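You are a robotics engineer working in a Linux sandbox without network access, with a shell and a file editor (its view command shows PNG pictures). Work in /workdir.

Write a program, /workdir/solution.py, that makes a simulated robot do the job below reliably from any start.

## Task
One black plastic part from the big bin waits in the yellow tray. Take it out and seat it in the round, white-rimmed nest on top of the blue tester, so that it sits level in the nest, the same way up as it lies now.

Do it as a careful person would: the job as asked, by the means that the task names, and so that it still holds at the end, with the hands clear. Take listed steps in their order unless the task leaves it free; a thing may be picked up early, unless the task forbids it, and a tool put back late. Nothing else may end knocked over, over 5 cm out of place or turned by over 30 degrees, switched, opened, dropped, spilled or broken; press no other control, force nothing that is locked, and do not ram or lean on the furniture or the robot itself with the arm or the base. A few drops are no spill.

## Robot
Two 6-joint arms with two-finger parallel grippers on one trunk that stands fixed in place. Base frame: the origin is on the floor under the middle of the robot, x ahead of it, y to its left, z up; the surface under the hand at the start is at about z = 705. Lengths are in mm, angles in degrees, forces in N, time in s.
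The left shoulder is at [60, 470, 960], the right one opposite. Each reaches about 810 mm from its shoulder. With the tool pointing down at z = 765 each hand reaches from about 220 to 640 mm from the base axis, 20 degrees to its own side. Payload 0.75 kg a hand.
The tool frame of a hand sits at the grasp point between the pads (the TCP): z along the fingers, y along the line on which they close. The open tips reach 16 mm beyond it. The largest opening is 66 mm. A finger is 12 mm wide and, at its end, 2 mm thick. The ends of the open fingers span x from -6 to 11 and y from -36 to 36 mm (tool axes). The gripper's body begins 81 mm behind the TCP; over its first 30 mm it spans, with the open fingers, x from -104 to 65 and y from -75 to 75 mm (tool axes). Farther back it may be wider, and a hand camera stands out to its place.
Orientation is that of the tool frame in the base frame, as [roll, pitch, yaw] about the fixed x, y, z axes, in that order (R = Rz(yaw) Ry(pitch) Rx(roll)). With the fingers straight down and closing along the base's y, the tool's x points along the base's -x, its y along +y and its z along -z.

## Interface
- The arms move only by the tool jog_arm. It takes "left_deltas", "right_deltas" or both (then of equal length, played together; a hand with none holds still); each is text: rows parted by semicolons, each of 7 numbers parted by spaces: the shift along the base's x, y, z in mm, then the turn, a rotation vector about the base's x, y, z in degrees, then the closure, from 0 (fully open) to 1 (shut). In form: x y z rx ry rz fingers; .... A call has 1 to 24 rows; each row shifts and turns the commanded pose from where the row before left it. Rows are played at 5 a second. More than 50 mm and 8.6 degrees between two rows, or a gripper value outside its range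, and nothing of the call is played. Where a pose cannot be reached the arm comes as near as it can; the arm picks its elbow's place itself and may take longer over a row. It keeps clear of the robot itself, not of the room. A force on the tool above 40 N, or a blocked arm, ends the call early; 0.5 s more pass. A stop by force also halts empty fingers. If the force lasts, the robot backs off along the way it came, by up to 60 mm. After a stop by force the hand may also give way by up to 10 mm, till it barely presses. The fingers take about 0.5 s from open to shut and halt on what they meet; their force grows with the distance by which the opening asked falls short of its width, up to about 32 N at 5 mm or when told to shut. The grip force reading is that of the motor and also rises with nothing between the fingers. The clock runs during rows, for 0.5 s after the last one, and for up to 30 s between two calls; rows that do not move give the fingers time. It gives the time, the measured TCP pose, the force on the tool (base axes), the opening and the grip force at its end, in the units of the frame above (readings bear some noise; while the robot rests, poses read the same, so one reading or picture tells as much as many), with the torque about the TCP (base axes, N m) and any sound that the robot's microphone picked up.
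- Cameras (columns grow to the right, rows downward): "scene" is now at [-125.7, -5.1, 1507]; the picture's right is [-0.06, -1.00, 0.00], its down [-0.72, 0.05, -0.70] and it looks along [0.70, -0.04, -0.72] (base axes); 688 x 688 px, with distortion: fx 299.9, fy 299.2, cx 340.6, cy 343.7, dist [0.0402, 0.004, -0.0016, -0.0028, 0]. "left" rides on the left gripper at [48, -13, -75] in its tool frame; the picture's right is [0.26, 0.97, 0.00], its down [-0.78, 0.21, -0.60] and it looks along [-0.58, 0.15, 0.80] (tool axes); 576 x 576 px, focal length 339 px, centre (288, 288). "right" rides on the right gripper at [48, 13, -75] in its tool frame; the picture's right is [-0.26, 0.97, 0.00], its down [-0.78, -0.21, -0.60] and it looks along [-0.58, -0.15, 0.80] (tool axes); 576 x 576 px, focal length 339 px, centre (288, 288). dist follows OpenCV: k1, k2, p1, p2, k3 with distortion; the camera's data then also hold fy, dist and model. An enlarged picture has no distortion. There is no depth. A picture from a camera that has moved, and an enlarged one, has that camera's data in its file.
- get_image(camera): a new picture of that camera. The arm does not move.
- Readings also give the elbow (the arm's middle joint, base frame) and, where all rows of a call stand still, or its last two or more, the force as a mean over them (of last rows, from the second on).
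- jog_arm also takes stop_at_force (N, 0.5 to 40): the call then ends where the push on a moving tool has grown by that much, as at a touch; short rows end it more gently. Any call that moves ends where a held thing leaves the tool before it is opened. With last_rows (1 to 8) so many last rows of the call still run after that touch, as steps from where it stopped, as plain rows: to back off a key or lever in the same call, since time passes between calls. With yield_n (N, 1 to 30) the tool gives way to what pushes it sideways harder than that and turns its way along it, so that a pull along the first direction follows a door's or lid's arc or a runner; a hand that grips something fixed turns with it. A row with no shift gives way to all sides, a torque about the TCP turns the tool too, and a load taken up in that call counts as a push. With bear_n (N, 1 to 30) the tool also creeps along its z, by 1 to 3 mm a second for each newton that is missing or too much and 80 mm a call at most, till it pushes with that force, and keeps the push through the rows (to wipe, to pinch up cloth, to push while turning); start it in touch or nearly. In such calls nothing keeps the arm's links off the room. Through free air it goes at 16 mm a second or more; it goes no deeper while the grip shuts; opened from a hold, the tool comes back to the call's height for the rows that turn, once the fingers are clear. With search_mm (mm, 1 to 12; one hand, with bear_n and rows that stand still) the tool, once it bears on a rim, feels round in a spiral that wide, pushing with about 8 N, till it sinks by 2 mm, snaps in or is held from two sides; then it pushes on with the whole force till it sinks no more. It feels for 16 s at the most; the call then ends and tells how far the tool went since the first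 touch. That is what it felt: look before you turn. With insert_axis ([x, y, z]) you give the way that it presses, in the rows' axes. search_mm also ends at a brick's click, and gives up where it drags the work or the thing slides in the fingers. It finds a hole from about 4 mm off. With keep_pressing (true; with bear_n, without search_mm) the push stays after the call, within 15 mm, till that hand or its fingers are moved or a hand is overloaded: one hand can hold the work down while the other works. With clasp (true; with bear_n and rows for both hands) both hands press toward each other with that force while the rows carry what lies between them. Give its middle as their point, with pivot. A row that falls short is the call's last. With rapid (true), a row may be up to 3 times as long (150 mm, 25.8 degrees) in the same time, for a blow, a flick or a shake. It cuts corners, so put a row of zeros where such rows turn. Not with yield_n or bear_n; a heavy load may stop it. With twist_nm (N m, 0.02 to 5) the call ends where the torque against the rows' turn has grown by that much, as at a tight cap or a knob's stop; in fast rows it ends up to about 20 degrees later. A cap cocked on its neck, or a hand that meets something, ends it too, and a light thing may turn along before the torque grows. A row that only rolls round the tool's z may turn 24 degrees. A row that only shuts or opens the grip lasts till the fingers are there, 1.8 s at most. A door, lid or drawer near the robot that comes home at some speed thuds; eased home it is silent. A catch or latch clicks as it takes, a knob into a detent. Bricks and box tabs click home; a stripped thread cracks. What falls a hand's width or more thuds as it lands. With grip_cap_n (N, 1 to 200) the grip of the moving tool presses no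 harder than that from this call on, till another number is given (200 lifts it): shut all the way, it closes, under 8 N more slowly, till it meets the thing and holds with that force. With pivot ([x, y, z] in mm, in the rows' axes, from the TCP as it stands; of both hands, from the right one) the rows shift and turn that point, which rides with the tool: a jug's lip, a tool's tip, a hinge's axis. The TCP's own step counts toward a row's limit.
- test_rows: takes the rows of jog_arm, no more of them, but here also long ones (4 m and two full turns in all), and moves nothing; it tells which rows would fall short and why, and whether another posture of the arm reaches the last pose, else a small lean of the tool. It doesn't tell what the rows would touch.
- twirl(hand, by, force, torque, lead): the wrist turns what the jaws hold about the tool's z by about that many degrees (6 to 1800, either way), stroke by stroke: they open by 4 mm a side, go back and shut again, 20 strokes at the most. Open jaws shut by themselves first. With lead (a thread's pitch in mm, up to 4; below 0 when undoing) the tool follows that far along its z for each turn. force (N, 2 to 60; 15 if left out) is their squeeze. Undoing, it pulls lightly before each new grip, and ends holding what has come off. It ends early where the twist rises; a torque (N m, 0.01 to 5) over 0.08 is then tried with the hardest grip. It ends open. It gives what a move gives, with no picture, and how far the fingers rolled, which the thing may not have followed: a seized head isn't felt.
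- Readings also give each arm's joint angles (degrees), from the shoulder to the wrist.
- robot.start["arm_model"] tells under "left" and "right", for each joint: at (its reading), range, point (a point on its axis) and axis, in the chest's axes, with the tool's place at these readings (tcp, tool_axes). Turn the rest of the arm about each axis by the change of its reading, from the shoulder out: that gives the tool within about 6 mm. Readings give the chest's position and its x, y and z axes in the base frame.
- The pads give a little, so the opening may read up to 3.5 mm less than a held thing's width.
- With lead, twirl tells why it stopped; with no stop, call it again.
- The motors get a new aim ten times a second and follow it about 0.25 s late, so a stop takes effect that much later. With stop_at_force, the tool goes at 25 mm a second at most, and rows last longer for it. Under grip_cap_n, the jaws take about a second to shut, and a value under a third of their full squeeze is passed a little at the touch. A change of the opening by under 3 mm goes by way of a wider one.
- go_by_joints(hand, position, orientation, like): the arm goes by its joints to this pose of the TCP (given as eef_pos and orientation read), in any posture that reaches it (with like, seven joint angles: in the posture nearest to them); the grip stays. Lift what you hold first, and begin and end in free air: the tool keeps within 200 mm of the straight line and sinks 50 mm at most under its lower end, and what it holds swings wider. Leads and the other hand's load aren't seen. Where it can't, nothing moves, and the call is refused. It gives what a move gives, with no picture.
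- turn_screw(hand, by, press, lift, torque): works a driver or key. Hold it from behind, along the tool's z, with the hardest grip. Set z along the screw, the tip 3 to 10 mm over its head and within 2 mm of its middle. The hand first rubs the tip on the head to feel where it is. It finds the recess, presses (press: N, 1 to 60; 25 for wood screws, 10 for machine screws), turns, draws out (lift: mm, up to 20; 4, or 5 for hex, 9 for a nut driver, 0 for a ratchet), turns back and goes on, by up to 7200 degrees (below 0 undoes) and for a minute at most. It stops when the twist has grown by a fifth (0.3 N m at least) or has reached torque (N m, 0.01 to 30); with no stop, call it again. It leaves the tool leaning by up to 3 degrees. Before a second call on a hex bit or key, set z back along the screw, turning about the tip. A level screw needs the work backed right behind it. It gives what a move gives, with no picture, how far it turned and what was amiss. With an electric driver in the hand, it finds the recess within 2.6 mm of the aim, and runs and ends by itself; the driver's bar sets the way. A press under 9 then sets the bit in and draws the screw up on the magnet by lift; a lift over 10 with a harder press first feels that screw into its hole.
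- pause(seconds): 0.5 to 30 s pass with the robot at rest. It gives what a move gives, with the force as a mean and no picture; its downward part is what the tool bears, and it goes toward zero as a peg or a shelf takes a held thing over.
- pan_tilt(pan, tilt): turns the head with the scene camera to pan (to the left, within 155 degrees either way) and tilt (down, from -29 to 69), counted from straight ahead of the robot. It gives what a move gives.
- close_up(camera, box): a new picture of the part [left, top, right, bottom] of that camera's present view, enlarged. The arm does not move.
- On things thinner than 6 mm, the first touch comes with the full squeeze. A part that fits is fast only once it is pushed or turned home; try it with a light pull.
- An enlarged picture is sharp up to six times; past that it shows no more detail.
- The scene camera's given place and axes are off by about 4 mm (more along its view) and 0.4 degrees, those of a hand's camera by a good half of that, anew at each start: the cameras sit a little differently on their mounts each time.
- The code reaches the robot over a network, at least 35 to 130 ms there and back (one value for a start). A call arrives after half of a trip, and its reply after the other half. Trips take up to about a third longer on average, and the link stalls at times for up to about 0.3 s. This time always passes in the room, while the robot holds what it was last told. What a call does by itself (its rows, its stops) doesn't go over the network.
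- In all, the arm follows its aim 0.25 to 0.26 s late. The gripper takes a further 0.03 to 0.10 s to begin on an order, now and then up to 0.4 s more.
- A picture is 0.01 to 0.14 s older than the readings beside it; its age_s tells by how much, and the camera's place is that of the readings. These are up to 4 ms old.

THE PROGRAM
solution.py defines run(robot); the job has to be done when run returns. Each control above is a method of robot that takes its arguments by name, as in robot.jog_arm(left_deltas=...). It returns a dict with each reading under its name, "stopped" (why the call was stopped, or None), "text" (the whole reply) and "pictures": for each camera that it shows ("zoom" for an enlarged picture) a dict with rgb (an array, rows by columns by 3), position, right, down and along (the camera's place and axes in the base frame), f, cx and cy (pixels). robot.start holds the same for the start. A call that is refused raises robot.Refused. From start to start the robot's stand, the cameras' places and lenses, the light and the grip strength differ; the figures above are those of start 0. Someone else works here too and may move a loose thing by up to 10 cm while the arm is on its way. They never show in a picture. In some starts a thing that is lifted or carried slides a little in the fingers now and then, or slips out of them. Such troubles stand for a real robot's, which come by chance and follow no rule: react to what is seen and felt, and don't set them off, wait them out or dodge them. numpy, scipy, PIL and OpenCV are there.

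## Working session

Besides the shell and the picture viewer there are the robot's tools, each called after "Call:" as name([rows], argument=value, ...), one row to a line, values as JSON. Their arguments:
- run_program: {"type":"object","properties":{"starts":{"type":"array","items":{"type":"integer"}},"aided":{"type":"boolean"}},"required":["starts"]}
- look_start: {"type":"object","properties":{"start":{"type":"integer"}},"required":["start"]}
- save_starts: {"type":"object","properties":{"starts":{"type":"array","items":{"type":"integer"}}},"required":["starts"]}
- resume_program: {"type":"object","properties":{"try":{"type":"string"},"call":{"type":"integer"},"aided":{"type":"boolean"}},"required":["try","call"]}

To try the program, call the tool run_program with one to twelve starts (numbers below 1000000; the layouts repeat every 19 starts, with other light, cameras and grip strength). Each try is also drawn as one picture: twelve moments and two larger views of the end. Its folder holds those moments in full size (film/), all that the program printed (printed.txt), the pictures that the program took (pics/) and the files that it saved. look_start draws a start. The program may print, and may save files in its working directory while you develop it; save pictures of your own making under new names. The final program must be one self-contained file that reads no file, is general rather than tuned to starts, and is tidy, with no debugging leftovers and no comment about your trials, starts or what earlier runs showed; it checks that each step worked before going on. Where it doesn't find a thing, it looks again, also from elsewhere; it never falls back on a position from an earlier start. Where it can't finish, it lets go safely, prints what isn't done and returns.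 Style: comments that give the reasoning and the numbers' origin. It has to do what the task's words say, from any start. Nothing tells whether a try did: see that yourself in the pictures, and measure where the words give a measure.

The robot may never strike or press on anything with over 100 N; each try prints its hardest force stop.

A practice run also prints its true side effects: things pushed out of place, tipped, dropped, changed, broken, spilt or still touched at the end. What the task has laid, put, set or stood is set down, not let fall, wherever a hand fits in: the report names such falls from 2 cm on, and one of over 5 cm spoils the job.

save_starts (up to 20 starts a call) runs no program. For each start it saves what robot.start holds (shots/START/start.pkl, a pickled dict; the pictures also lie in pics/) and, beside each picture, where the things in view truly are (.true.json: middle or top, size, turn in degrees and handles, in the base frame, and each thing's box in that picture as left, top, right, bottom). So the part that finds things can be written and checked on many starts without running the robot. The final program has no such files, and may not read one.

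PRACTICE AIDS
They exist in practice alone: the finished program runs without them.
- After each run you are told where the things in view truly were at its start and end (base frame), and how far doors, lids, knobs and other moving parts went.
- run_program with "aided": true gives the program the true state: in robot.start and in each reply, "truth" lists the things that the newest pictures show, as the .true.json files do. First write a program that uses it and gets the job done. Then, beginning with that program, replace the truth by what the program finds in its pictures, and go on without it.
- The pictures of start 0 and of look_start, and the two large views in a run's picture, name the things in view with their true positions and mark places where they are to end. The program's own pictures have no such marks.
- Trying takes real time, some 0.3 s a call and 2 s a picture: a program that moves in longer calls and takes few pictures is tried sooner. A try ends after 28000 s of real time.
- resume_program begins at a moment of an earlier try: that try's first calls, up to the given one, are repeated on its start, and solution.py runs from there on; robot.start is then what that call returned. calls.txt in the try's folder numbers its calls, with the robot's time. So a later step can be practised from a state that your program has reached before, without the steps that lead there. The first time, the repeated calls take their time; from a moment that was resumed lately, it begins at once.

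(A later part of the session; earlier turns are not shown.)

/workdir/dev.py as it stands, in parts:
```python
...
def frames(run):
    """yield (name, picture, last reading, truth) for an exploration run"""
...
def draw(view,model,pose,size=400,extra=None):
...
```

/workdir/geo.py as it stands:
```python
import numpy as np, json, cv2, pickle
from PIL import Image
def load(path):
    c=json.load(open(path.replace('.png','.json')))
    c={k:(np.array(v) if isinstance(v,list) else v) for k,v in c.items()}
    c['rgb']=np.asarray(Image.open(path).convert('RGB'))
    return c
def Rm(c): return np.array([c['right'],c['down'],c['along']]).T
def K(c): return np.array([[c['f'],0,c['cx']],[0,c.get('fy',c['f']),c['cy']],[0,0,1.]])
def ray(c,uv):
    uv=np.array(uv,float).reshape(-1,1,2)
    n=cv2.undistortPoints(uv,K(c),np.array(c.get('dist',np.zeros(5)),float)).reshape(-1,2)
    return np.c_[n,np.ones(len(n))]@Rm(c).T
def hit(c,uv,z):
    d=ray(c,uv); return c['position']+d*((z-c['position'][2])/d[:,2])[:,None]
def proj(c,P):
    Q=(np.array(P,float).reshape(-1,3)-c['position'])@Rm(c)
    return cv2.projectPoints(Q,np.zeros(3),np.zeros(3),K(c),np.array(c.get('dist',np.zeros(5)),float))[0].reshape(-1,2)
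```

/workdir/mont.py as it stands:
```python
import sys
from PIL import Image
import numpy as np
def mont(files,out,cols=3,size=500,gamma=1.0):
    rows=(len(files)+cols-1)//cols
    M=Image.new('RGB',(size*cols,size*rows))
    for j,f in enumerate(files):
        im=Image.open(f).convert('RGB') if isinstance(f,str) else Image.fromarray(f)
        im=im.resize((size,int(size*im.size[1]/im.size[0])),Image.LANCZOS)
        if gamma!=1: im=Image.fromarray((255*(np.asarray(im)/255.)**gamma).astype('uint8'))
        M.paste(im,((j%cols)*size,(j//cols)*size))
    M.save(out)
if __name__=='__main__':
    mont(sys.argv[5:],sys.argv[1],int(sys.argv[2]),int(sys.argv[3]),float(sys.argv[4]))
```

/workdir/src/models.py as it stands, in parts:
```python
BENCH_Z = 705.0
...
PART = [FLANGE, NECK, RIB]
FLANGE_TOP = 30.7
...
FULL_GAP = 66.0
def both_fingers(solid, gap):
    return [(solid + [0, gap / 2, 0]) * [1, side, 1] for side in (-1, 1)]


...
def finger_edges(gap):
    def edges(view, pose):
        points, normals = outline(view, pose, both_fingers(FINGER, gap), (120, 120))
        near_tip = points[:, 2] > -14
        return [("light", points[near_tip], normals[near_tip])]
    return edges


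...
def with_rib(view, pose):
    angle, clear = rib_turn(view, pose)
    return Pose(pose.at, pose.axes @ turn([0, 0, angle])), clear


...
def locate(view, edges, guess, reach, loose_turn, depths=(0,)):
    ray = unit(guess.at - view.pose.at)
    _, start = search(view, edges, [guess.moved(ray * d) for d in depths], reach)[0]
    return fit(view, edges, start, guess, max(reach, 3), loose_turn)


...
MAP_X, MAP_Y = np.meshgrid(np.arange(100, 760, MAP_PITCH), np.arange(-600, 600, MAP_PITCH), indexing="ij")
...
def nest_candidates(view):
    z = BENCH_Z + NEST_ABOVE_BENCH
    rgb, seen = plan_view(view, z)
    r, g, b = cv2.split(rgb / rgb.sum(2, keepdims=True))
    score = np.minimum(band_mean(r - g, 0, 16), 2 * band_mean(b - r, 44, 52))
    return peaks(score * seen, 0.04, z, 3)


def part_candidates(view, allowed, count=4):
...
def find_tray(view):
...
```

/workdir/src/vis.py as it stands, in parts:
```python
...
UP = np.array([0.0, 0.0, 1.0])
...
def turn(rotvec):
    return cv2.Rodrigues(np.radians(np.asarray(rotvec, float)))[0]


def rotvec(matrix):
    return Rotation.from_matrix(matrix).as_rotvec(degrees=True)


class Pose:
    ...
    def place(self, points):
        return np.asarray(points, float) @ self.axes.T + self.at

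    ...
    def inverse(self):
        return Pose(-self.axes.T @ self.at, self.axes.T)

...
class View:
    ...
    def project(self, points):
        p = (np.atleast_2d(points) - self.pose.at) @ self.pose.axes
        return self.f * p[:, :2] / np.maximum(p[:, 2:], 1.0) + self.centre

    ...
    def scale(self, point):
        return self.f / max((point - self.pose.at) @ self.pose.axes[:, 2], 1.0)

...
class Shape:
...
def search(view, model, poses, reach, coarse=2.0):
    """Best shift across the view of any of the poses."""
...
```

View /workdir/start0/pics/000_scene.png

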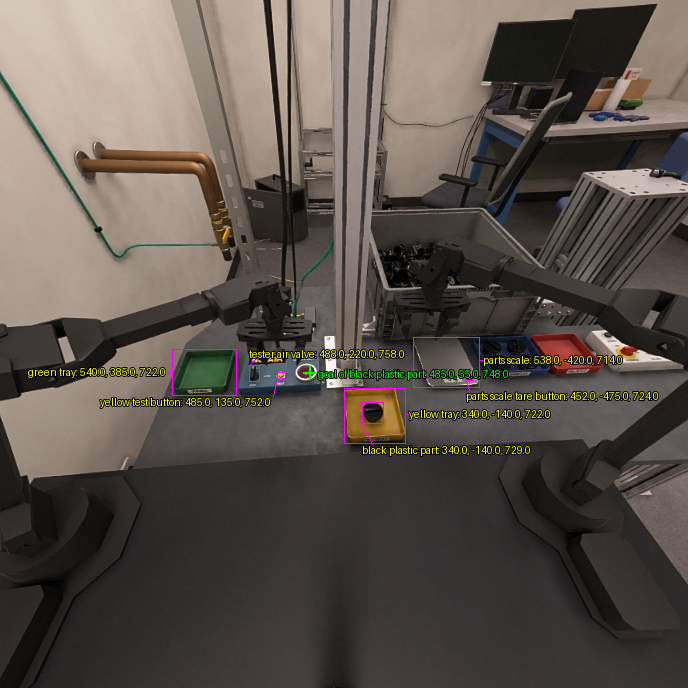

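```bash
cd /workdir; ls runs/004_start0 runs/004_start0/pics runs/004_start2; cat runs/004_start2/printed.txt | cut -c1-260; python3 -c "
import pickle
st=pickle.load(open('shots/0/start.pkl','rb'))
print(st.keys()); print(st['arm_model']); print(st['text'][:1500])
"
```

```text
runs/004_start0:
calls.txt
film
film.png
log.pkl
pics
printed.txt
solution.py

runs/004_start0/pics:
000_left.json
000_left.png
000_right.json
000_right.png
000_scene.json
000_scene.png
003_scene.json
003_scene.png
004_zoom.json
004_zoom.png
005_scene.json
005_scene.png
006_zoom.json
006_zoom.png
007_right.json
007_right.png
009_right.json
009_right.png
010_left.json
010_left.png
012_left.json
012_left.png
015_left.json
015_left.png
017_left.json
017_left.png
019_left.json
019_left.png
021_left.json
021_left.png
024_left.json
024_left.png
026_left.json
026_left.png
028_left.json
028_left.png
031_left.json
031_left.png
033_left.json
033_left.png
035_left.json
035_left.png
036_scene.json
036_scene.png
037_zoom.json
037_zoom.png
039_left.json
039_left.png
041_left.json
041_left.png
044_left.json
044_left.png
046_left.json
046_left.png
048_scene.json
048_scene.png
049_zoom.json
049_zoom.png

runs/004_start2:
calls.txt
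film
film.png
log.pkl
pics
printed.txt
solution.py
   TRUTH 0 [340.0, -90.0, 729.0] -90.0 0 tray [340.0, -90.0, 722.0] -90.0
right t 2.4 cmd [ 290. -400.  980.] err [0.  0.6 2.4] rot [ 0.7  0.9 -0.2] F [12.3, 4.8, 2.9] gap 66.0 0.0 J [16.3, -19.8, 0.0, 125.4, 0.9, 75.2, -0.8] None []
left t 4.3 cmd [290. 330. 980.] err [ 2.8 -1.8  4.6] rot [-0.6  0.5  0.3] F [10.9, -7.8, 1.6] gap 66.0 0.1 J [30.8, -14.2, 0.0, 119.9, 0.8, 74.4, 0.8] None []
right t 6.5 cmd [ 290. -400.  980.] err [-1.1  0.2  1.4] rot [ 0.8  1.1 -0.2] F [11.3, 4.2, 3.1] gap 26.0 0.0 J [16.1, -20.0, 0.0, 125.6, 1.2, 75.2, -1.0] None []
left t 8.2 cmd [290. 330. 980.] err [ 2.2 -0.8  4.2] rot [-0.6  0.6 -0.1] F [10.0, -7.5, 2.4] gap 26.0 0.1 J [30.7, -14.3, 0.0, 120.1, 0.8, 74.5, 0.2] None []
left t 10.8 cmd [300. 120. 900.] err [-2.4  4.9  4.2] rot [-0.   1.5 -0.1] F [-8.7, 10.1, 0.4] gap 26.0 0.0 J [49.4, 10.5, 0.0, 109.5, 17.2, 48.4, -50.7] None []
left t 12.8 cmd [340. -60. 849.] err [0.6 4.5 0.9] rot [-0.2  1.3 -0.2] F [-12.2, 20.8, 0.7] gap 26.0 0.1 J [58.4, 45.9, 0.0, 60.9, 12.3, 58.9, -36.7] None []
left t 14.1 cmd [340. -87. 789.] err [-1.1  7.2 -0.7] rot [ 0.4  1.5 -0.4] F [-11.9, 22.0, 3.5] gap 26.0 0.0 J [59.8, 56.4, 0.0, 52.6, 12.0, 57.0, -35.6] None []
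left t 15.1 cmd [340. -87. 774.] err [-0.1  6.5  0.2] rot [ 0.5  1.4 -0.1] F [-10.1, 20.1, 4.8] gap 26.0 0.0 J [59.9, 57.9, 0.0, 52.5, 12.0, 55.6, -35.6] None []
left t 17.4 cmd [340. -87. 745.] err [-1.9  7.5 10.3] rot [ 0.9  1.7 -0.2] F [-8.6, 15.3, -0.1] gap 26.0 0.0 J [60.0, 59.9, 0.0, 52.3, 12.2, 54.5, -36.0] stopped in row 9 (left hand): the force on the tool changed by as much as was asked; the commanded pose no
time_s: 17.4
left_eef_pos: [338.1, -79.5, 755.3]
left_orientation: [-178.2, 17.1, 90.3]
left_force: [-8.6, 15.3, -0.1]
left_torque: [-0.28, -0.18, 0.09]
left_finger_gap: 26.0
left_grasp_force: 0.0
left_joint angles: [60.0, 59.9, 0.0, 52.3, 12.2, 54.5, -36.0]
left_elbow: [205.0, 220.1, 1059.0]
right_
   TRUTH 23 [334.0, -90.0, 729.0] -88.0 1 tray [340.0, -90.0, 722.0] -90.0
left t 19.3 cmd [338.1 -79.5 755.3] err [ 0.  -0.2  0.3] rot [ 0.9  1.7 -0.2] F [-1.5, 2.6, 0.1] gap 5.2 32.7 J [60.0, 59.8, 0.0, 52.2, 12.3, 54.5, -36.0] None []
   TRUTH 25 [331.0, -87.0, 777.0] -88.0 1 tray [340.0, -90.0, 722.0] -90.0
left t 20.5 cmd [338.1 -79.5 820.3] err [ -2.6   1.6 -16.5] rot [ 2.2  2.7 -0.4] F [-2.2, 4.3, -7.8] gap 5.2 32.5 J [60.0, 55.8, 0.0, 50.4, 11.6, 61.9, -34.4] None []
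   TRUTH 27 [391.0, 91.0, 793.0] -40.0 1 tray [340.0, -90.0, 722.0] -90.0
left t 22.9 cmd [395.  105.  825.3] err [-2.5 -4.9 -2.1] rot [ 0.7  1.4 -0.6] F [12.0, -13.1, -6.0] gap 4.8 33.4 J [48.8, 29.4, 0.0, 96.8, -2.9, 37.5, 9.6] None []
   TRUTH 29 [366.0, 23.0, 732.0] -57.0 147 tray [340.0, -94.0, 722.0] -91.0
left t 24.6 cmd [482.7 107.  828. ] err [-16.3  -5.4   2.3] rot [ 0.1  1.2 -0.5] F [15.3, -12.3, -3.2] gap 0.0 25.5 J [42.0, 36.6, 0.0, 82.1, 0.5, 44.3, 0.7] stopped in row 5 (left hand): the held thing left the tool; the commanded pose is now the measured one
   TRUTH 30 [365.0, 22.0, 729.0] -61.0 165 tray [340.0, -94.0, 722.0] -91.0
   TRUTH 31 [361.0, 19.0, 725.0] -64.0 180 tray [340.0, -94.0, 722.0] -91.0
left t 27.1 cmd [482.7 107.  828. ] err [-15.9  -4.7   2.1] rot [ 0.4  1.  -0.6] F [-3.0, 3.7, -1.2] gap 26.0 0.0 J [42.1, 36.6, 0.0, 82.1, 0.2, 44.3, 0.8] None []
left t 28.3 cmd [482.7 107.  898. ] err [-17.7  -5.3  -4.4] rot [ 0.4  1.6 -0.6] F [-2.2, 1.6, -8.9] gap 26.0 0.2 J [42.1, 31.5, 0.0, 77.9, 0.5, 54.1, 0.8] None []
left t 30.9 cmd [290. 330. 980.] err [-11.6  -9.7  20.4] rot [-1.3 -0.1 -0.6] F [8.2, -7.8, 3.0] gap 26.0 0.0 J [31.5, -28.8, 0.0, 130.8, 4.6, 59.6, -11.4] None []
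dict_keys(['stopped', 'text', 'time_s', 'left_eef_pos', 'left_orientation', 'left_force', 'left_torque', 'left_finger_gap', 'left_grasp_force', 'left_joint angles', 'left_elbow', 'right_eef_pos', 'right_orientation', 'right_force', 'right_torque', 'right_finger_gap', 'right_grasp_force', 'right_joint angles', 'right_elbow', 'chest position', 'chest axes', 'head pan, tilt', 'pictures', 'arm_model'])
{'left': {'at': [53.06, 22.46, 0.0, 72.54, -0.04, 85.82, 52.91], 'range': [[-175.0, 175.0], [-104.0, 70.0], [0.0, 0.0], [2.0, 178.0], [-175.0, 175.0], [-105.0, 126.0], [-175.0, 175.0]], 'point': [[60.0, 470.0, -48.0], [60.0, 470.0, 0.0], [60.0, 470.0, 0.0], [162.0, 334.4, 254.5], [281.7, 175.1, 237.0], [341.6, 95.5, 228.3], [340.7, 96.8, 123.6]], 'axis': [[0.0, 0.0, -1.0], [0.7993, 0.601, 0.0], [0.0, 0.0, 0.0], [0.7993, 0.601, 0.0], [-0.5987, 0.7962, 0.0872], [0.7993, 0.6009, 0.0007], [0.0081, -0.0119, 0.9999]], 'slides': [False, False, False, False, False, False, False], 'tcp': [340.0, 97.9, 28.6], 'tool_axes': [[-1.0, 0.0019, 0.0073], [0.002, 0.9999, 0.0119], [-0.0073, 0.0119, -0.9999]]}, 'right': {'at': [39.68, 3.67, 0.0, 89.55, 0.03, 87.35, 39.67], 'range': [[-175.0, 175.0], [-104.0, 70.0], [0.0, 0.0], [2.0, 178.0], [-175.0, 175.0], [-105.0, 126.0], [-175.0, 175.0]], 'point': [[60.0, -470.0, -48.1], [60.0, -470.0, 0.0], [60.0, -470.0, 0.0], [120.5, -419.8, 295.6], [274.2, -292.3, 284.3], [351.1, -228.5, 278.7], [350.2, -229.1, 174.0]], 'axis': [[0.0, 0.0, 1.0], [-0.6385, 0.7696, 0.0], [0.0, 0.0, 0.0], [-0.6385, 0.7696, 0.0], [0.7684, 0.6375, -0.0562], [-0.6385, 0.7696, 0.0006], [-0.008, -0.0059, -1.0]], 'slides': [False, False, False, False, False, False, False], 'tcp': [349.5, -229.7, 79.0], 'tool_axes': [[-1.0, 0.0007, 0.0072], [0.0006, 1.0, -0.0059], [-0.0072, -0.0059,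 -1.0]]}}
time_s: 0.0
left_eef_pos: [339.9, 98.0, 988.6]
left_orientation: [179.3, -0.4, 179.9]
left_force: [-0.2, 0.0, 0.6]
left_torque: [-0.06, -0.03, 0.01]
left_finger_gap: 66.1
left_grasp_force: 0.1
left_joint angles: [53.1, 22.5, 0.0, 72.5, 0.0, 85.8, 52.9]
left_elbow: [162.1, 333.9, 1213.8]
right_eef_pos: [349.5, -229.8, 1039.0]
right_orientation: [-179.7, -0.4, -180.0]
right_force: [-0.5, -0.7, -0.6]
right_torque: [-0.02, 0.01, 0.0]
right_finger_gap: 66.1
right_grasp_force: 0.0
right_joint angles: [39.7, 3.7, 0.0, 89.5, 0.0, 87.3, 39.7]
right_elbow: [120.2, -420.0, 1256.1]
chest position: [0.1, 0.0, 960.0]
chest axes: [[1.0, -0.0002, 0.0], [0.0002, 1.0, 0.0], [0.0, 0.0, 1.0]]
head pan, tilt: [-3.6, 45.8]
```

```bash
cd /workdir; cat > src/arm.py <<'EOF'


REAL_JOINTS = [0, 1, 3, 4, 5, 6]
PLAY = np.array([0.2, 1.0, 0.35, 0.2, 0.2, 0.2])
WRIST_BEHIND = 200.0
WRIST_REACH = 580.0


class Trouble(Exception):
    pass


def tool_axes(heading, lean):
    return turn([0, 0, heading]) @ turn([0, -lean, 0]) @ np.diag([-1.0, 1.0, -1.0])


def bearing(v):
    return np.degrees(np.arctan2(v[1], v[0]))


def difference(goal, pose):
    return np.r_[goal.at - pose.at, rotvec(goal.axes @ pose.axes.T)]


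def between(start, goal, step):
    change = difference(goal, start)
    count = int(np.ceil(max(np.linalg.norm(change[:3]) / step, np.linalg.norm(change[3:]) / 5, 1e-6)))
    return [Pose(start.at + change[:3] * share, turn(change[3:] * share) @ start.axes)
            for share in np.arange(1, count + 1) / count]


class Arm:
    def __init__(self, robot, hand):
        self.robot, self.hand = robot, hand
        model = robot.start["arm_model"][hand]
        self.zero, self.limits, self.points, self.axes = (
            np.array(model[key], float)[REAL_JOINTS] for key in ("at", "range", "point", "axis"))
        self.chest = Pose(robot.start["chest position"], np.array(robot.start["chest axes"]).T)
        self.model_tool = Pose(model["tcp"], Rotation.from_matrix(np.array(model["tool_axes"]).T).as_matrix())
        self.shoulder = self.chest.place(self.points[1])
        self.lead = np.zeros(6)
        self.closure = 0.0
        self.mount = None
        self.read(robot.start)

    def read(self, reply):
        axes = Rotation.from_euler("xyz", reply[self.hand + "_orientation"], degrees=True).as_matrix()
        self.tool = Pose(reply[self.hand + "_eef_pos"], axes)
        self.angles = np.array(reply[self.hand + "_joint angles"])[REAL_JOINTS]
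        self.gap = reply[self.hand + "_finger_gap"]

    def forward(self, angles):
        frame, axes, points = self.chest, [], []
        for axis, point, angle in zip(self.axes, self.points, angles - self.zero):
            axes.append(frame.axes @ axis)
            points.append(frame.place(point))
            spin = turn(axis * angle)
            frame = frame @ Pose(point - spin @ point, spin)
        tool = frame @ self.model_tool
        return tool, np.vstack([np.radians(np.cross(axes, tool.at - points)).T, np.transpose(axes)])

    def solve(self, goal, angles):
        for _ in range(3):
            tool, jacobian = self.forward(angles)
            angles = angles + np.linalg.solve(jacobian.T @ jacobian + 1e-3 * np.eye(6),
                                              jacobian.T @ difference(goal, tool))
        return angles, jacobian

    def reaches(self, tool):
        return np.linalg.norm(tool.place([0, 0, -WRIST_BEHIND]) - self.shoulder) < WRIST_REACH

    def play(self, rows, **options):
        for first in range(0, len(rows), 24):
            text = "; ".join(" ".join(f"{value:.3f}" for value in (*row, self.closure))
                             for row in rows[first:first + 24])
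            reply = self.robot.jog_arm(**{self.hand + "_deltas": text}, **options)
            self.read(reply)
            if reply["stopped"]:
                self.lead[1:3] = 0
                return reply["stopped"]
        return None

    def rows_along(self, path):
        rows, pose = [], self.tool
        angles, _ = self.solve(pose, self.angles)
        for goal in path:
            moved, jacobian = self.solve(goal, angles)
            lead = np.clip(self.lead + PLAY * (moved - angles) / 0.15, -PLAY, PLAY)
            rows.append(difference(goal, pose) + jacobian @ (lead - self.lead))
            pose, angles, self.lead = goal, moved, lead
        return rows

    def move(self, *goals, step=20.0):
        path = [self.tool]
        for goal in goals:
            path += between(path[-1], goal, step)
        stopped = self.play(self.rows_along(path[1:]) + [np.zeros(6)])
        if stopped:
            raise Trouble(stopped)

    def settle(self, goal, within=1.5):
        for _ in range(4):
            self.move(goal)
            if np.linalg.norm(goal.at - self.tool.at) < within:
                return

    def lower(self, depth):
        path = between(self.tool, self.tool.moved(-depth * UP), 2.0)
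        stopped = self.play(self.rows_along(path) + [np.zeros(6)], stop_at_force=6)
        if stopped and "left the tool" in stopped:
            raise Trouble(stopped)
        return bool(stopped)

    def open_to(self, gap):
        self.closure = 1 - gap / FULL_GAP
        self.play([np.zeros(6)] * 4)

    def picture(self):
        return self.robot.get_image(camera=self.hand)["pictures"][self.hand]

    def calibrate(self):
        view, edges = View(self.picture()), finger_edges(self.gap)
        guesses = [self.tool.moved(view.pose.axes[:, 2] * depth) for depth in (-5, -2.5, 0, 2.5, 5)]
        _, rough = search(view, edges, guesses, 9, 1.5)[0]
        tool, agree, _ = fit(view, edges, Pose(rough.at, self.tool.axes), self.tool, 3, 0.3, (3, 2, 1, 0.7))
        self.mount = tool.inverse() @ view.pose
        return agree

    def look(self):
        view = View(self.picture(), self.tool @ self.mount)
        view.covered = [Shape(view, self.tool, finger)
                        for solid in (FINGER, FINGER_ROOT) for finger in both_fingers(solid, self.gap)]
        return view
EOF
cat > src/job.py <<'EOF'


GRIP = "rib"
TRAY_FLOOR = BENCH_Z + 4


def backed(tool, distance):
    return tool.moved(-tool.axes[:, 2] * distance)


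class Job:
    def __init__(self, robot):
        self.robot = robot
        self.left, self.right = Arm(robot, "left"), Arm(robot, "right")

    def park(self, arm):
        side = np.sign(arm.shoulder[1])
        rest = Pose(arm.shoulder + [230, -side * 110, 20], tool_axes(-side * 25, 0))
        arm.move(Pose([*arm.tool.at[:2], max(arm.tool.at[2], 880)], arm.tool.axes), rest, step=25)

    def close_up(self, view, point):
        half = 45
        u, v = np.clip(view.project(point)[0], half, view.size - half).astype(int).tolist()
        return View(self.robot.close_up(camera="scene", box=[u - half, v - half, u + half, v + half])["pictures"]["zoom"])

    def survey(self):
        view = View(self.robot.get_image(camera="scene")["pictures"]["scene"])
        self.nest = Pose(nest_candidates(view)[0])
        self.tray = find_tray(view)
        for at in part_candidates(view, np.hypot(MAP_X - self.tray.at[0], MAP_Y - self.tray.at[1]) < 300):
            zoom = self.close_up(view, at)
            guess = Pose([*at[:2], TRAY_FLOOR])
            _, rough = search(zoom, part_edges, [guess], 25)[0]
            part, agree, _ = fit(zoom, part_edges, rough, guess, (30, 30, 2), 1)
            if agree > 0.7:
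                return with_rib(zoom, part)[0]
        raise Trouble("no part")

    def grasp(self, arm, part):
        for lean in range(18, 46, 2):
            if GRIP == "rib":
                options = [(heading, [6, 0, 16], [0, 0, FLANGE_TOP + 1]) for heading in (0, 180)]
            else:
                options = [(bearing(part.at - arm.shoulder) - bearing(part.axes[:, 0]), [3, 0, 8], [0, 0, 27.5])]
            for heading, in_tool, in_part in options:
                axes = tool_axes(heading, lean)
                grasp = Pose(in_part - axes @ in_tool, axes)
                tool = part @ grasp
                if arm.reaches(tool) and tool.axes[:, 2] @ (part.at - arm.shoulder) > 250:
                    return grasp
        raise Trouble("out of reach")

    def see_part(self, view, guess, reach, loose_turn=4):
        part, agree, count = locate(view, part_edges, guess, reach, loose_turn, (-reach / 2, 0, reach / 2))
        if agree < 0.6 or count < 40:
            raise Trouble("part not seen")
        return part

    def pick(self, arm, part):
        grasp = self.grasp(arm, part)
        arm.open_to(26 if GRIP == "rib" else FULL_GAP)
        arm.move(backed(part @ grasp, 120), step=25)
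        view = arm.look()
        part = with_rib(view, self.see_part(view, part, 40))[0]
        grasp = self.grasp(arm, part)
        arm.settle(backed(part @ grasp, 25).moved(25 * UP), 4)
        view = arm.look()
        part = self.see_part(view, part, 20)
        if GRIP == "rib":
            part = with_rib(view, part)[0]
        for _ in range(4):
            goal = (part @ grasp).moved(18 * UP)
            arm.settle(goal)
            part = self.see_part(arm.look(), part, 10)
            miss = part.inverse() @ arm.tool
            if np.linalg.norm((miss.at - grasp.at)[:2]) < 2:
                break
        if GRIP == "rib":
            arm.lower(miss.at[2] - grasp.at[2] + 12)
        else:
            arm.lower(miss.at[2] - grasp.at[2])
        part = self.see_part(arm.look(), part, 8)
        arm.open_to(0)
        if not (3 < arm.gap < 9 or 55 < arm.gap < 62):
            raise Trouble("empty")
        return arm.tool.inverse() @ self.see_part(arm.look(), part, 10)

    def see_both(self, arm, held, nest, reach):
        view = arm.look()
        part = self.see_part(view, arm.tool @ held, 5, 6)
        view.covered += [Shape(view, part, solid) for solid in PART]
        nest, agree, count = locate(view, nest_edges, nest, reach, 4, (-reach / 2, 0, reach / 2))
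        if agree < 0.45 or count < 40:
            raise Trouble("nest not seen")
        return arm.tool.inverse() @ part, nest

    def over_nest(self, arm, held, nest, height):
        heading = bearing(nest.at - arm.shoulder) - bearing(-held.inverse().axes[:, 0])
        return Pose(nest.place(height * UP), nest.axes @ turn([0, 0, heading])) @ held.inverse()

    def seat(self, arm, held):
        nest = self.nest
        part = arm.tool @ held
        arm.settle(arm.tool.moved((BENCH_Z + 50 - part.at[2]) * UP), 4)
        held = arm.tool.inverse() @ self.see_part(arm.look(), arm.tool @ held, 5, 6)
        above = self.over_nest(arm, held, nest, 35)
        arm.move(above.moved([-100, 0, 0]), step=15)
        arm.move(above, step=15)
        held, nest = self.see_both(arm, held, nest, 35)
        for _ in range(4):
            arm.settle(self.over_nest(arm, held, nest, 22))
            held, nest = self.see_both(arm, held, nest, 10)
            miss = (nest.inverse() @ arm.tool @ held).at
            if np.linalg.norm(miss[:2]) < 1.5:
                break
        arm.lower(miss[2] + 10)
        held, nest = self.see_both(arm, held, nest, 6)
        arm.open_to(26 if GRIP == "rib" else FULL_GAP)
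        part = arm.tool @ held
        arm.move(arm.tool.moved(20 * UP), backed(arm.tool, 40).moved(20 * UP), step=8)
        self.see_both(arm, arm.tool.inverse() @ part, nest, 8)

    def do(self):
        self.park(self.right)
        self.park(self.left)
        self.left.calibrate()
        for _ in range(3):
            try:
                held = self.pick(self.left, self.survey())
                self.seat(self.left, held)
                self.park(self.left)
                return
            except Trouble as trouble:
                print("trouble:", str(trouble)[:90])
                self.left.open_to(FULL_GAP)
                self.park(self.left)


def run(robot):
    Job(robot).do()
EOF
cat > src/harness.py <<'EOF'


# ---- development harness ----
import pickle, traceback
np.set_printoptions(precision=1, suppress=True, linewidth=200)
_out = open("dev.txt", "w")
def dev(*a): print(*a, file=_out, flush=True)
class Log:
    def __init__(s, robot):
        s.r = robot; s.start = robot.start; s.n = 0; s.log = []; s.T = {}; s.Refused = robot.Refused; s.upd(robot.start, 'start', {})
    def upd(s, r, name, kw):
        s.log.append((s.n, name, kw, {k: v for k, v in r.items() if k not in ('pictures', 'text')}))
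        for t in r.get('truth', []):
            k = t['name']
            if k == 'black plastic part':
                if t['centre'][1] < -450 or t['centre'][0] > 620: continue
                k = 'part'
            o = s.T.get(k)
            if k in ('part', 'yellow tray') and (o is None or np.abs(np.array(o['centre']) - t['centre']).max() > 0.5 or o['yaw'] != t['yaw'] or o['tilt'] != t['tilt']):
                dev('      TRUTH', s.n, k, t['centre'], t['yaw'], t['tilt'])
            s.T[k] = t
        if r.get('stopped'): dev('      STOP', s.n, r['stopped'][:110])
    def __getattr__(s, name):
        def f(**kw):
            s.n += 1; r = getattr(s.r, name)(**kw); s.upd(r, name, kw); return r
        return f
_L = [None]
_fit = fit
def fit(view, model, start, prior, *a, **k):
    r = _fit(view, model, start, prior, *a, **k)
    _L[0].fits.append((_L[0].n, getattr(model, '__name__', ''), view.pose.at, view.pose.axes, r[0].at, r[0].axes, r[1], r[2]))
    dev('  fit', _L[0].n, getattr(model, '__name__', ''), r[0].at, 'up', np.degrees(r[0].axes[:, 2]), 'moved', r[0].at - prior.at, 'agree %.2f' % r[1], r[2])
    return r
_move = Arm.move
def move(s, *goals, **k):
    try: _move(s, *goals, **k)
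    finally: dev('move', _L[0].n, s.hand, s.tool.at, 'err', difference(s.tool, goals[-1]), 'gap', s.gap, 'J', s.angles)
Arm.move = move
_lower = Arm.lower
def lower(s, depth, *a, **k):
    p = s.tool
    try: return _lower(s, depth, *a, **k)
    finally: dev('lower', _L[0].n, '%.1f' % depth, 'went', difference(s.tool, p))
Arm.lower = lower
_open = Arm.open_to
def open_to(s, gap, *a, **k):
    r = _open(s, gap, *a, **k); dev('open_to', _L[0].n, gap, '->', s.gap); return r
Arm.open_to = open_to
_run = run
_print = print
def run(robot):
    robot = _L[0] = Log(robot); robot.fits = []
    global print
    def print(*a, **k):
        if 'file' not in k: _print('PRINT', *a, file=_out, flush=True)
        _print(*a, **k)
    try: _run(robot)
    except Exception:
        dev(traceback.format_exc()); raise
    finally:
        pickle.dump(robot.log, open('log.pkl', 'wb')); pickle.dump(robot.fits, open('fits.pkl', 'wb'))
EOF
cat > build.sh <<'EOF'
#!/bin/bash
cd /workdir
if [ "$1" = final ]; then cat src/vis.py src/models.py src/arm.py src/job.py > solution.py
else cat src/vis.py src/models.py src/arm.py src/job.py src/harness.py > solution.py; fi
python3 -c "import solution" && rm -f dev.txt; wc -l solution.py
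EOF
chmod +x build.sh; ./build.sh
```

```text
710 solution.py
```

Call:
run_program(starts=[0,2], aided=true)

```text
start 0: the program ran to its end; ended at 16 s after 24 calls; force stops 0; side effects: none; picture: runs/006_start0/film.png
truly, at the start (base frame, mm): black plastic part middle [340.0, -140.0, 729.0], turned -90.0 degrees; tester nest top [485.0, 55.0, 748.0], turned -90.0 degrees; yellow test button middle [485.0, 135.0, 752.0], slid to -0.0 (shut 0.0, open 4.0); tester air valve middle [488.0, 220.0, 758.0], turned to 0.0 degrees (shut 0.0, open 90.0); yellow tray middle [340.0, -140.0, 722.0], turned -90.0 degrees; parts scale tare button middle [452.0, -475.0, 724.0], slid to -0.0 (shut 0.0, open 2.0); parts scale middle [538.0, -420.0, 714.0], turned -90.0 degrees; green tray middle [540.0, 385.0, 722.0], turned -90.0 degrees
truly, at the end (base frame, mm): black plastic part middle [340.0, -140.0, 729.0], turned -90.0 degrees; tester nest top [485.0, 55.0, 748.0], turned -90.0 degrees; parts scale tare button middle [452.0, -475.0, 724.0], slid to -0.0 (shut 0.0, open 2.0); tester air valve middle [488.0, 220.0, 758.0], turned to 0.0 degrees (shut 0.0, open 90.0); yellow tray middle [340.0, -140.0, 722.0], turned -90.0 degrees; green tray middle [540.0, 385.0, 722.0], turned -90.0 degrees; parts scale middle [538.0, -420.0, 714.0], turned -90.0 degrees; yellow test button middle [485.0, 135.0, 752.0], slid to -0.0 (shut 0.0, open 4.0); black plastic part middle [502.0, -598.0, 729.0], turned -70.0 degrees
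truly, parts that move: yellow test button slides from 0 (shut) to 4 (open) mm: -0 at the start, -0 to -0 on the way, -0 at the end; tester air valve turns from 0 (shut) to 90 (open) degrees: 0 at the start, 0 to 0 on the way, 0 at the end; parts scale tare button slides from 0 (shut) to 2 (open) mm: -0 at the start, -0 to -0 on the way, -0 at the end
trouble: no part
trouble: no part
trouble: no part

start 2: the program ran to its end; ended at 16 s after 24 calls; force stops 0; side effects: none; picture: runs/006_start2/film.png
truly, at the start (base frame, mm): black plastic part middle [340.0, -90.0, 729.0], turned -90.0 degrees; tester nest top [485.0, 105.0, 748.0], turned -90.0 degrees; yellow test button middle [485.0, 185.0, 752.0], slid to -0.0 (shut 0.0, open 4.0); tester air valve middle [488.0, 270.0, 758.0], turned to 0.0 degrees (shut 0.0, open 90.0); yellow tray middle [340.0, -90.0, 722.0], turned -90.0 degrees; green tray middle [540.0, 435.0, 722.0], turned -90.0 degrees; parts scale tare button middle [452.0, -425.0, 724.0], slid to -0.0 (shut 0.0, open 2.0); parts scale middle [538.0, -370.0, 714.0], turned -90.0 degrees
truly, at the end (base frame, mm): black plastic part middle [340.0, -90.0, 729.0], turned -90.0 degrees; tester nest top [485.0, 105.0, 748.0], turned -90.0 degrees; tester air valve middle [488.0, 270.0, 758.0], turned to 0.0 degrees (shut 0.0, open 90.0); parts scale tare button middle [452.0, -425.0, 724.0], slid to -0.0 (shut 0.0, open 2.0); yellow test button middle [485.0, 185.0, 752.0], slid to -0.0 (shut 0.0, open 4.0); parts scale middle [538.0, -370.0, 714.0], turned -90.0 degrees; green tray middle [540.0, 435.0, 722.0], turned -90.0 degrees; black plastic part middle [502.0, -548.0, 729.0], turned -70.0 degrees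; yellow tray middle [340.0, -90.0, 722.0], turned -90.0 degrees; black plastic part middle [500.0, -640.0, 729.0], turned -20.0 degrees; blue tray middle [540.0, -595.0, 722.0], turned -90.0 degrees
truly, parts that move: yellow test button slides from 0 (shut) to 4 (open) mm: -0 at the start, -0 to -0 on the way, -0 at the end; tester air valve turns from 0 (shut) to 90 (open) degrees: 0 at the start, 0 to 0 on the way, 0 at the end; parts scale tare button slides from 0 (shut) to 2 (open) mm: -0 at the start, -0 to -0 on the way, -0 at the end
trouble: no part
trouble: no part
trouble: no part
```

```bash
cd /workdir; cat runs/006_start0/dev.txt | head -20; ls runs/006_start0/pics; python3 mont.py pics/m.png 2 500 0.7 runs/006_start0/pics/00[0-9]_zoom.png runs/006_start2/pics/00[0-9]_zoom.png; cat runs/006_start0/pics/*zoom.json | head -40
```

```text
      TRUTH 0 part [340.0, -140.0, 729.0] -90.0 0
      TRUTH 0 yellow tray [340.0, -140.0, 722.0] -90.0 0
move 1 right [ 291.  -362.1  984.5] err [ 1.  -2.1  4.5  0.8  0.5 -0. ] gap 66.1 J [ 24.3 -17.6 123.    0.9  74.7  -1. ]
move 2 left [292.6 360.2 990.8] err [ 2.4  0.2 10.8 -1.7  0.7 -0.1] gap 66.1 J [ 23.9 -17.6 121.8   1.8  75.8  -1.7]
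  fit 3 edges [295.2 358.3 988.6] up [ -0.8  -1.7 -57.3] moved [ 2.6 -1.9 -2.2] agree 0.97 121
  fit 5 part_edges [ 338.1 -130.4  709.1] up [-0.   0.1 57.3] moved [-1.9  3.6  0.1] agree 0.48 77
  fit 6 part_edges [448.4  32.2 709. ] up [ 0.   0.  57.3] moved [ 18.4 -13.8   0. ] agree 0.23 77
  fit 7 part_edges [ 386.1 -384.   709. ] up [-0.  -0.  57.3] moved [-17.9 -18.   -0. ] agree 0.14 77
  fit 8 part_edges [228.6 -88.  709. ] up [ 0.  -0.  57.3] moved [ -3.4 -12.    0. ] agree 0.13 77
PRINT trouble: no part
open_to 9 66.0 -> 66.1
move 10 left [289.6 360.1 980. ] err [-0.6  0.1  0.   0.2  0.2 -0. ] gap 66.1 J [ 25.7 -17.2 123.6  -0.1  74.    0.6]
  fit 12 part_edges [ 338.2 -130.4  709.1] up [-0.1  0.1 57.3] moved [-1.8  3.6  0.1] agree 0.49 77
  fit 13 part_edges [448.   32.2 709.1] up [-0.   0.  57.3] moved [ 18.  -13.8   0.1] agree 0.26 77
  fit 14 part_edges [229.6 -87.3 709. ] up [ 0.   0.  57.3] moved [-4.4 -9.3 -0. ] agree 0.18 77
  fit 15 part_edges [417.6 165.3 709. ] up [ 0.   0.  57.3] moved [-8.4  9.3 -0. ] agree 0.14 77
PRINT trouble: no part
open_to 16 66.0 -> 66.1
move 17 left [290.1 359.4 977.9] err [-0.1 -0.6 -2.1 -0.1  0.  -0.1] gap 66.1 J [ 25.6 -17.2 123.9   0.1  73.3   0.5]
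  fit 19 part_edges [ 337.4 -129.8  709.2] up [ 0.1  0.1 57.3] moved [-2.6  4.2  0.2] agree 0.44 77
000_left.json
000_left.png
000_right.json
000_right.png
000_scene.json
000_scene.png
004_left.json
004_left.png
005_scene.json
005_scene.png
006_zoom.json
006_zoom.png
007_zoom.json
007_zoom.png
008_zoom.json
008_zoom.png
009_zoom.json
009_zoom.png
012_scene.json
012_scene.png
013_zoom.json
013_zoom.png
014_zoom.json
014_zoom.png
015_zoom.json
015_zoom.png
016_zoom.json
016_zoom.png
019_scene.json
019_scene.png
020_zoom.json
020_zoom.png
021_zoom.json
021_zoom.png
022_zoom.json
022_zoom.png
023_zoom.json
023_zoom.png
{"position": [-125.7, -5.1, 1507.0], "right": [-0.0634, -0.998, 0.0], "down": [-0.7154, 0.0455, -0.6972], "along": [0.6958, -0.0442, -0.7168], "f": 2293.5, "cx": 96.4, "cy": -170.6, "age_s": 0.041}{"position": [-125.7, -5.1, 1507.0], "right": [-0.0634, -0.998, 0.0], "down": [-0.7154, 0.0455, -0.6972], "along": [0.6958, -0.0442, -0.7168], "f": 2291.5, "cx": 561.3, "cy": -2.5, "age_s": 0.037}{"position": [-125.7, -5.1, 1507.0], "right": [-0.0634, -0.998, 0.0], "down": [-0.7154, 0.0455, -0.6972], "along": [0.6958, -0.0442, -0.7168], "f": 2293.5, "cx": -443.2, "cy": -2.5, "age_s": 0.034}{"position": [-125.7, -5.1, 1507.0], "right": [-0.0634, -0.998, 0.0], "down": [-0.7154, 0.0455, -0.6972], "along": [0.6958, -0.0442, -0.7168], "f": 2295.5, "cx": 218.0, "cy": -444.3, "age_s": 0.02}{"position": [-125.7, -5.1, 1507.0], "right": [-0.0634, -0.998, 0.0], "down": [-0.7154, 0.0455, -0.6972], "along": [0.6958, -0.0442, -0.7168], "f": 2293.5, "cx": 96.4, "cy": -170.6, "age_s": 0.023}{"position": [-125.7, -5.1, 1507.0], "right": [-0.0634, -0.998, 0.0], "down": [-0.7154, 0.0455, -0.6972], "along": [0.6958, -0.0442, -0.7168], "f": 2291.5, "cx": 561.3, "cy": -2.5, "age_s": 0.03}{"position":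 [-125.7, -5.1, 1507.0], "right": [-0.0634, -0.998, 0.0], "down": [-0.7154, 0.0455, -0.6972], "along": [0.6958, -0.0442, -0.7168], "f": 2295.5, "cx": 210.3, "cy": -436.6, "age_s": 0.036}{"position": [-125.7, -5.1, 1507.0], "right": [-0.0634, -0.998, 0.0], "down": [-0.7154, 0.0455, -0.6972], "along": [0.6958, -0.0442, -0.7168], "f": 2293.5, "cx": 826.1, "cy": -25.6, "age_s": 0.033}{"position": [-125.7, -5.1, 1507.0], "right": [-0.0634, -0.998, 0.0], "down": [-0.7154, 0.0455, -0.6972], "along": [0.6958, -0.0442, -0.7168], "f": 2293.5, "cx": 96.4, "cy": -170.6, "age_s": 0.049}{"position": [-125.7, -5.1, 1507.0], "right": [-0.0634, -0.998, 0.0], "down": [-0.7154, 0.0455, -0.6972], "along": [0.6958, -0.0442, -0.7168], "f": 2291.5, "cx": 561.3, "cy": -2.5, "age_s": 0.036}{"position": [-125.7, -5.1, 1507.0], "right": [-0.0634, -0.998, 0.0], "down": [-0.7154, 0.0455, -0.6972], "along": [0.6958, -0.0442, -0.7168], "f": 2295.5, "cx": 218.0, "cy": -436.6, "age_s": 0.042}{"position": [-125.7, -5.1, 1507.0], "right": [-0.0634, -0.998, 0.0], "down": [-0.7154, 0.0455, -0.6972], "along": [0.6958, -0.0442, -0.7168], "f": 2293.5, "cx": -428.5, "cy": -2.5, "age_s": 0.029}
```

View /workdir/pics/m.png

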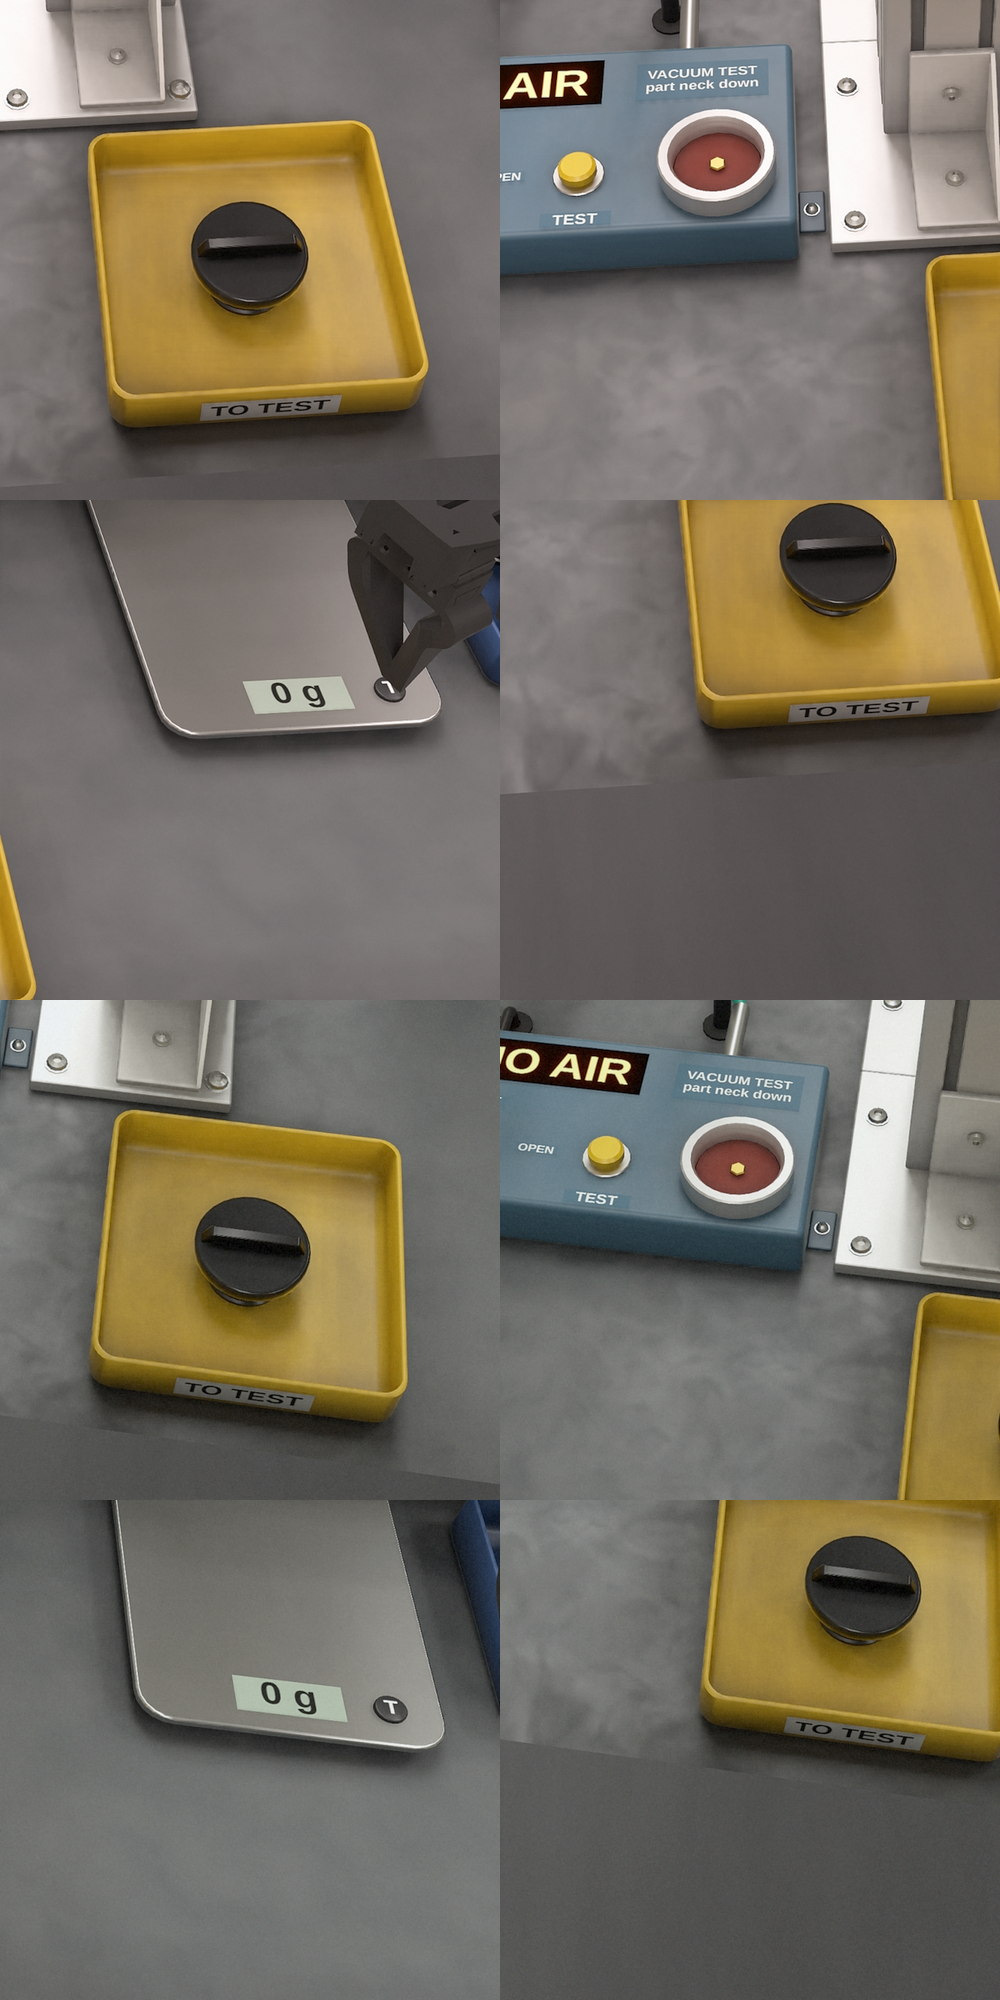

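```bash
cd /workdir; cat > t2.py <<'EOF'
from dev import *
exec(open('src/models.py').read())
ims=[]
for f,at in (('runs/006_start0/pics/006_zoom.png',[338,-132,709]),('runs/006_start2/pics/006_zoom.png',[340,-90,709])):
    v=View(geo.load(f));g=Pose(at,turn([0,0,90]))
    _,r=search(v,part_edges,[g],25)[0]
    for loose in ((30,30,2),(100,100,100)):
        p,ag,n=fit(v,part_edges,r,g,loose,1)
        print(p.at,ag,n,v.scale(p.at))
        ims.append(text(draw(v,part_edges,p,450),'%.2f'%ag))
mont.mont(ims,'pics/m.png',2,450)
EOF
python3 t2.py
```

```text
[ 338.64 -130.27  709.2 ] 0.53246754 77 2.546827949167666
[ 327.45 -126.56  727.15] 0.97402596 77 2.607088145650242
[342.6  -92.23 709.12] 0.46753246 77 2.4849538285733677
[330.74 -89.78 729.75] 0.987013 77 2.5507549729322108
```

View /workdir/pics/m.png

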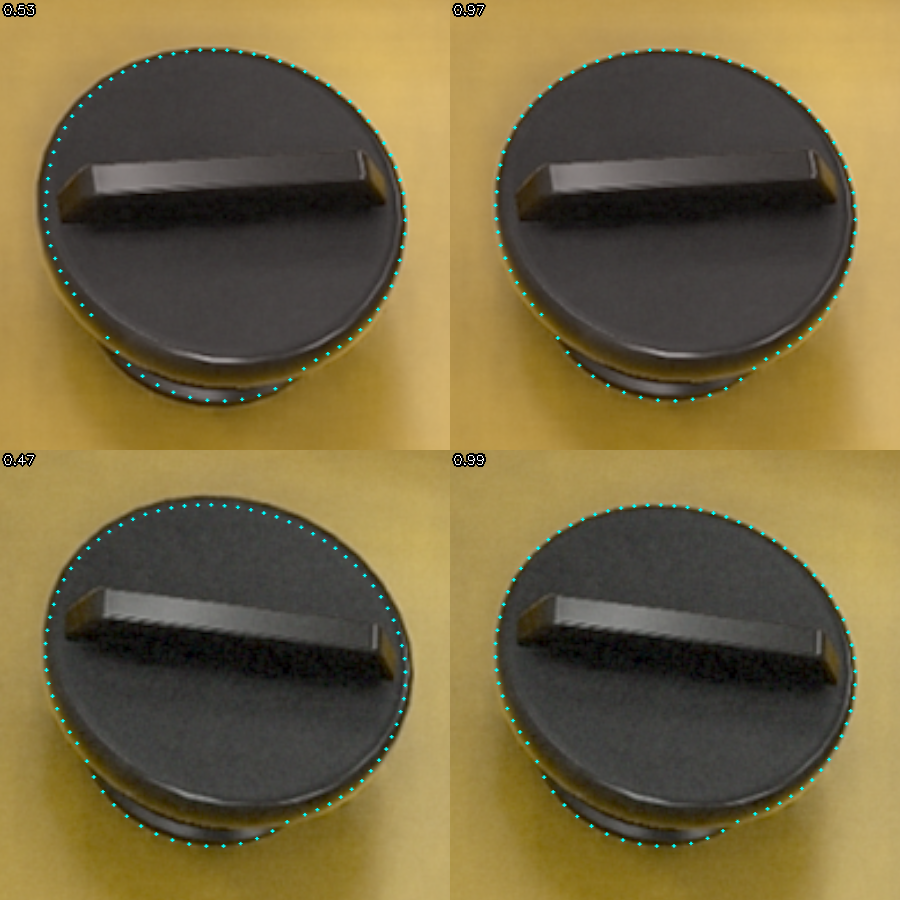

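```bash
cd /workdir; python3 -c "
import json
for t in json.load(open('shots/0/pics/000_scene.true.json'))['things']: print(t)
" | cut -c1-250; cat > t2.py <<'EOF'
from dev import *
exec(open('src/models.py').read())
for i in range(6):
    fr=list(frames(f'runs/004_start{i}'))
    z=[x for x in fr if 'zoom' in x[0]]
    T=z[0][3];P=T['black plastic part']
    v=View(z[0][1]);g=Pose(np.array(P['centre'])-[0,0,20],turn([0,0,90]))
    _,r=search(v,part_edges,[g],25)[0]
    p,ag,n=fit(v,part_edges,r,g,100,1)
    s=v.scale(p.at)/v.scale(g.at)
    v=View(z[1][1]);g=Pose(T['tester nest']['top'])
    _,r=search(v,nest_edges,[g],25)[0]
    q,ag2,n=fit(v,nest_edges,r,g,100,1)
    print(i,'part scale %.3f ag %.2f'%(s,ag),'nest scale %.3f ag %.2f'%(v.scale(q.at)/v.scale(g.at),ag2))
EOF
python3 t2.py
```

```text
{'name': 'black plastic part', 'centre': [340.0, -140.0, 729.0], 'size': [62.0, 60.0, 40.0], 'yaw': -90.0, 'tilt': 0, 'foot_top_z': [709.0, 749.0], 'box': [362, 402, 383, 423]}
{'name': 'tester nest', 'top': [485.0, 55.0, 748.0], 'size': [52.0, 52.0], 'yaw': -90.0}
{'name': 'yellow test button', 'centre': [485.0, 135.0, 752.0], 'handles': [[485.0, 135.0, 756.0]], 'moves': 'slides', 'axis': [0.0, 0.0, -1.0], 'now': -0.0, 'shut_open': [0.0, 4.0], 'box': [277, 372, 285, 378]}
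{'name': 'tester air valve', 'centre': [488.0, 220.0, 758.0], 'handles': [[487.0, 220.0, 763.0]], 'moves': 'turns', 'axis': [0.0, 0.0, -1.0], 'pivot': [487.0, 220.0, 745.0], 'now': 0.0, 'shut_open': [0.0, 90.0], 'box': [249, 365, 259, 381]}
{'name': 'yellow tray', 'centre': [340.0, -140.0, 722.0], 'size': [160.0, 160.0, 35.0], 'yaw': -90.0, 'tilt': 0, 'foot_top_z': [705.0, 740.0], 'box': [344, 388, 405, 443]}
{'name': 'parts scale tare button', 'centre': [452.0, -475.0, 724.0], 'handles': [[452.0, -475.0, 726.0]], 'moves': 'slides', 'axis': [0.0, 0.0, -1.0], 'now': -0.0, 'shut_open': [0.0, 2.0], 'box': [466, 375, 472, 380]}
{'name': 'parts scale', 'centre': [538.0, -420.0, 714.0], 'size': [170.0, 220.0, 18.0], 'yaw': -90.0, 'tilt': 0, 'foot_top_z': [705.0, 723.0], 'box': [413, 337, 479, 387]}
{'name': 'green tray', 'centre': [540.0, 385.0, 722.0], 'size': [160.0, 160.0, 35.0], 'yaw': -90.0, 'tilt': 0, 'foot_top_z': [705.0, 740.0], 'box': [172, 349, 236, 395]}
0 part scale 1.025 ag 0.97 nest scale 0.999 ag 0.87
1 part scale 1.021 ag 0.99 nest scale 0.992 ag 0.86
2 part scale 1.025 ag 0.99 nest scale 0.997 ag 0.88
3 part scale 1.032 ag 0.97 nest scale 1.005 ag 0.90
4 part scale 1.029 ag 0.99 nest scale 1.000 ag 0.87
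5 part scale 1.023 ag 0.97 nest scale 0.995 ag 0.89
```

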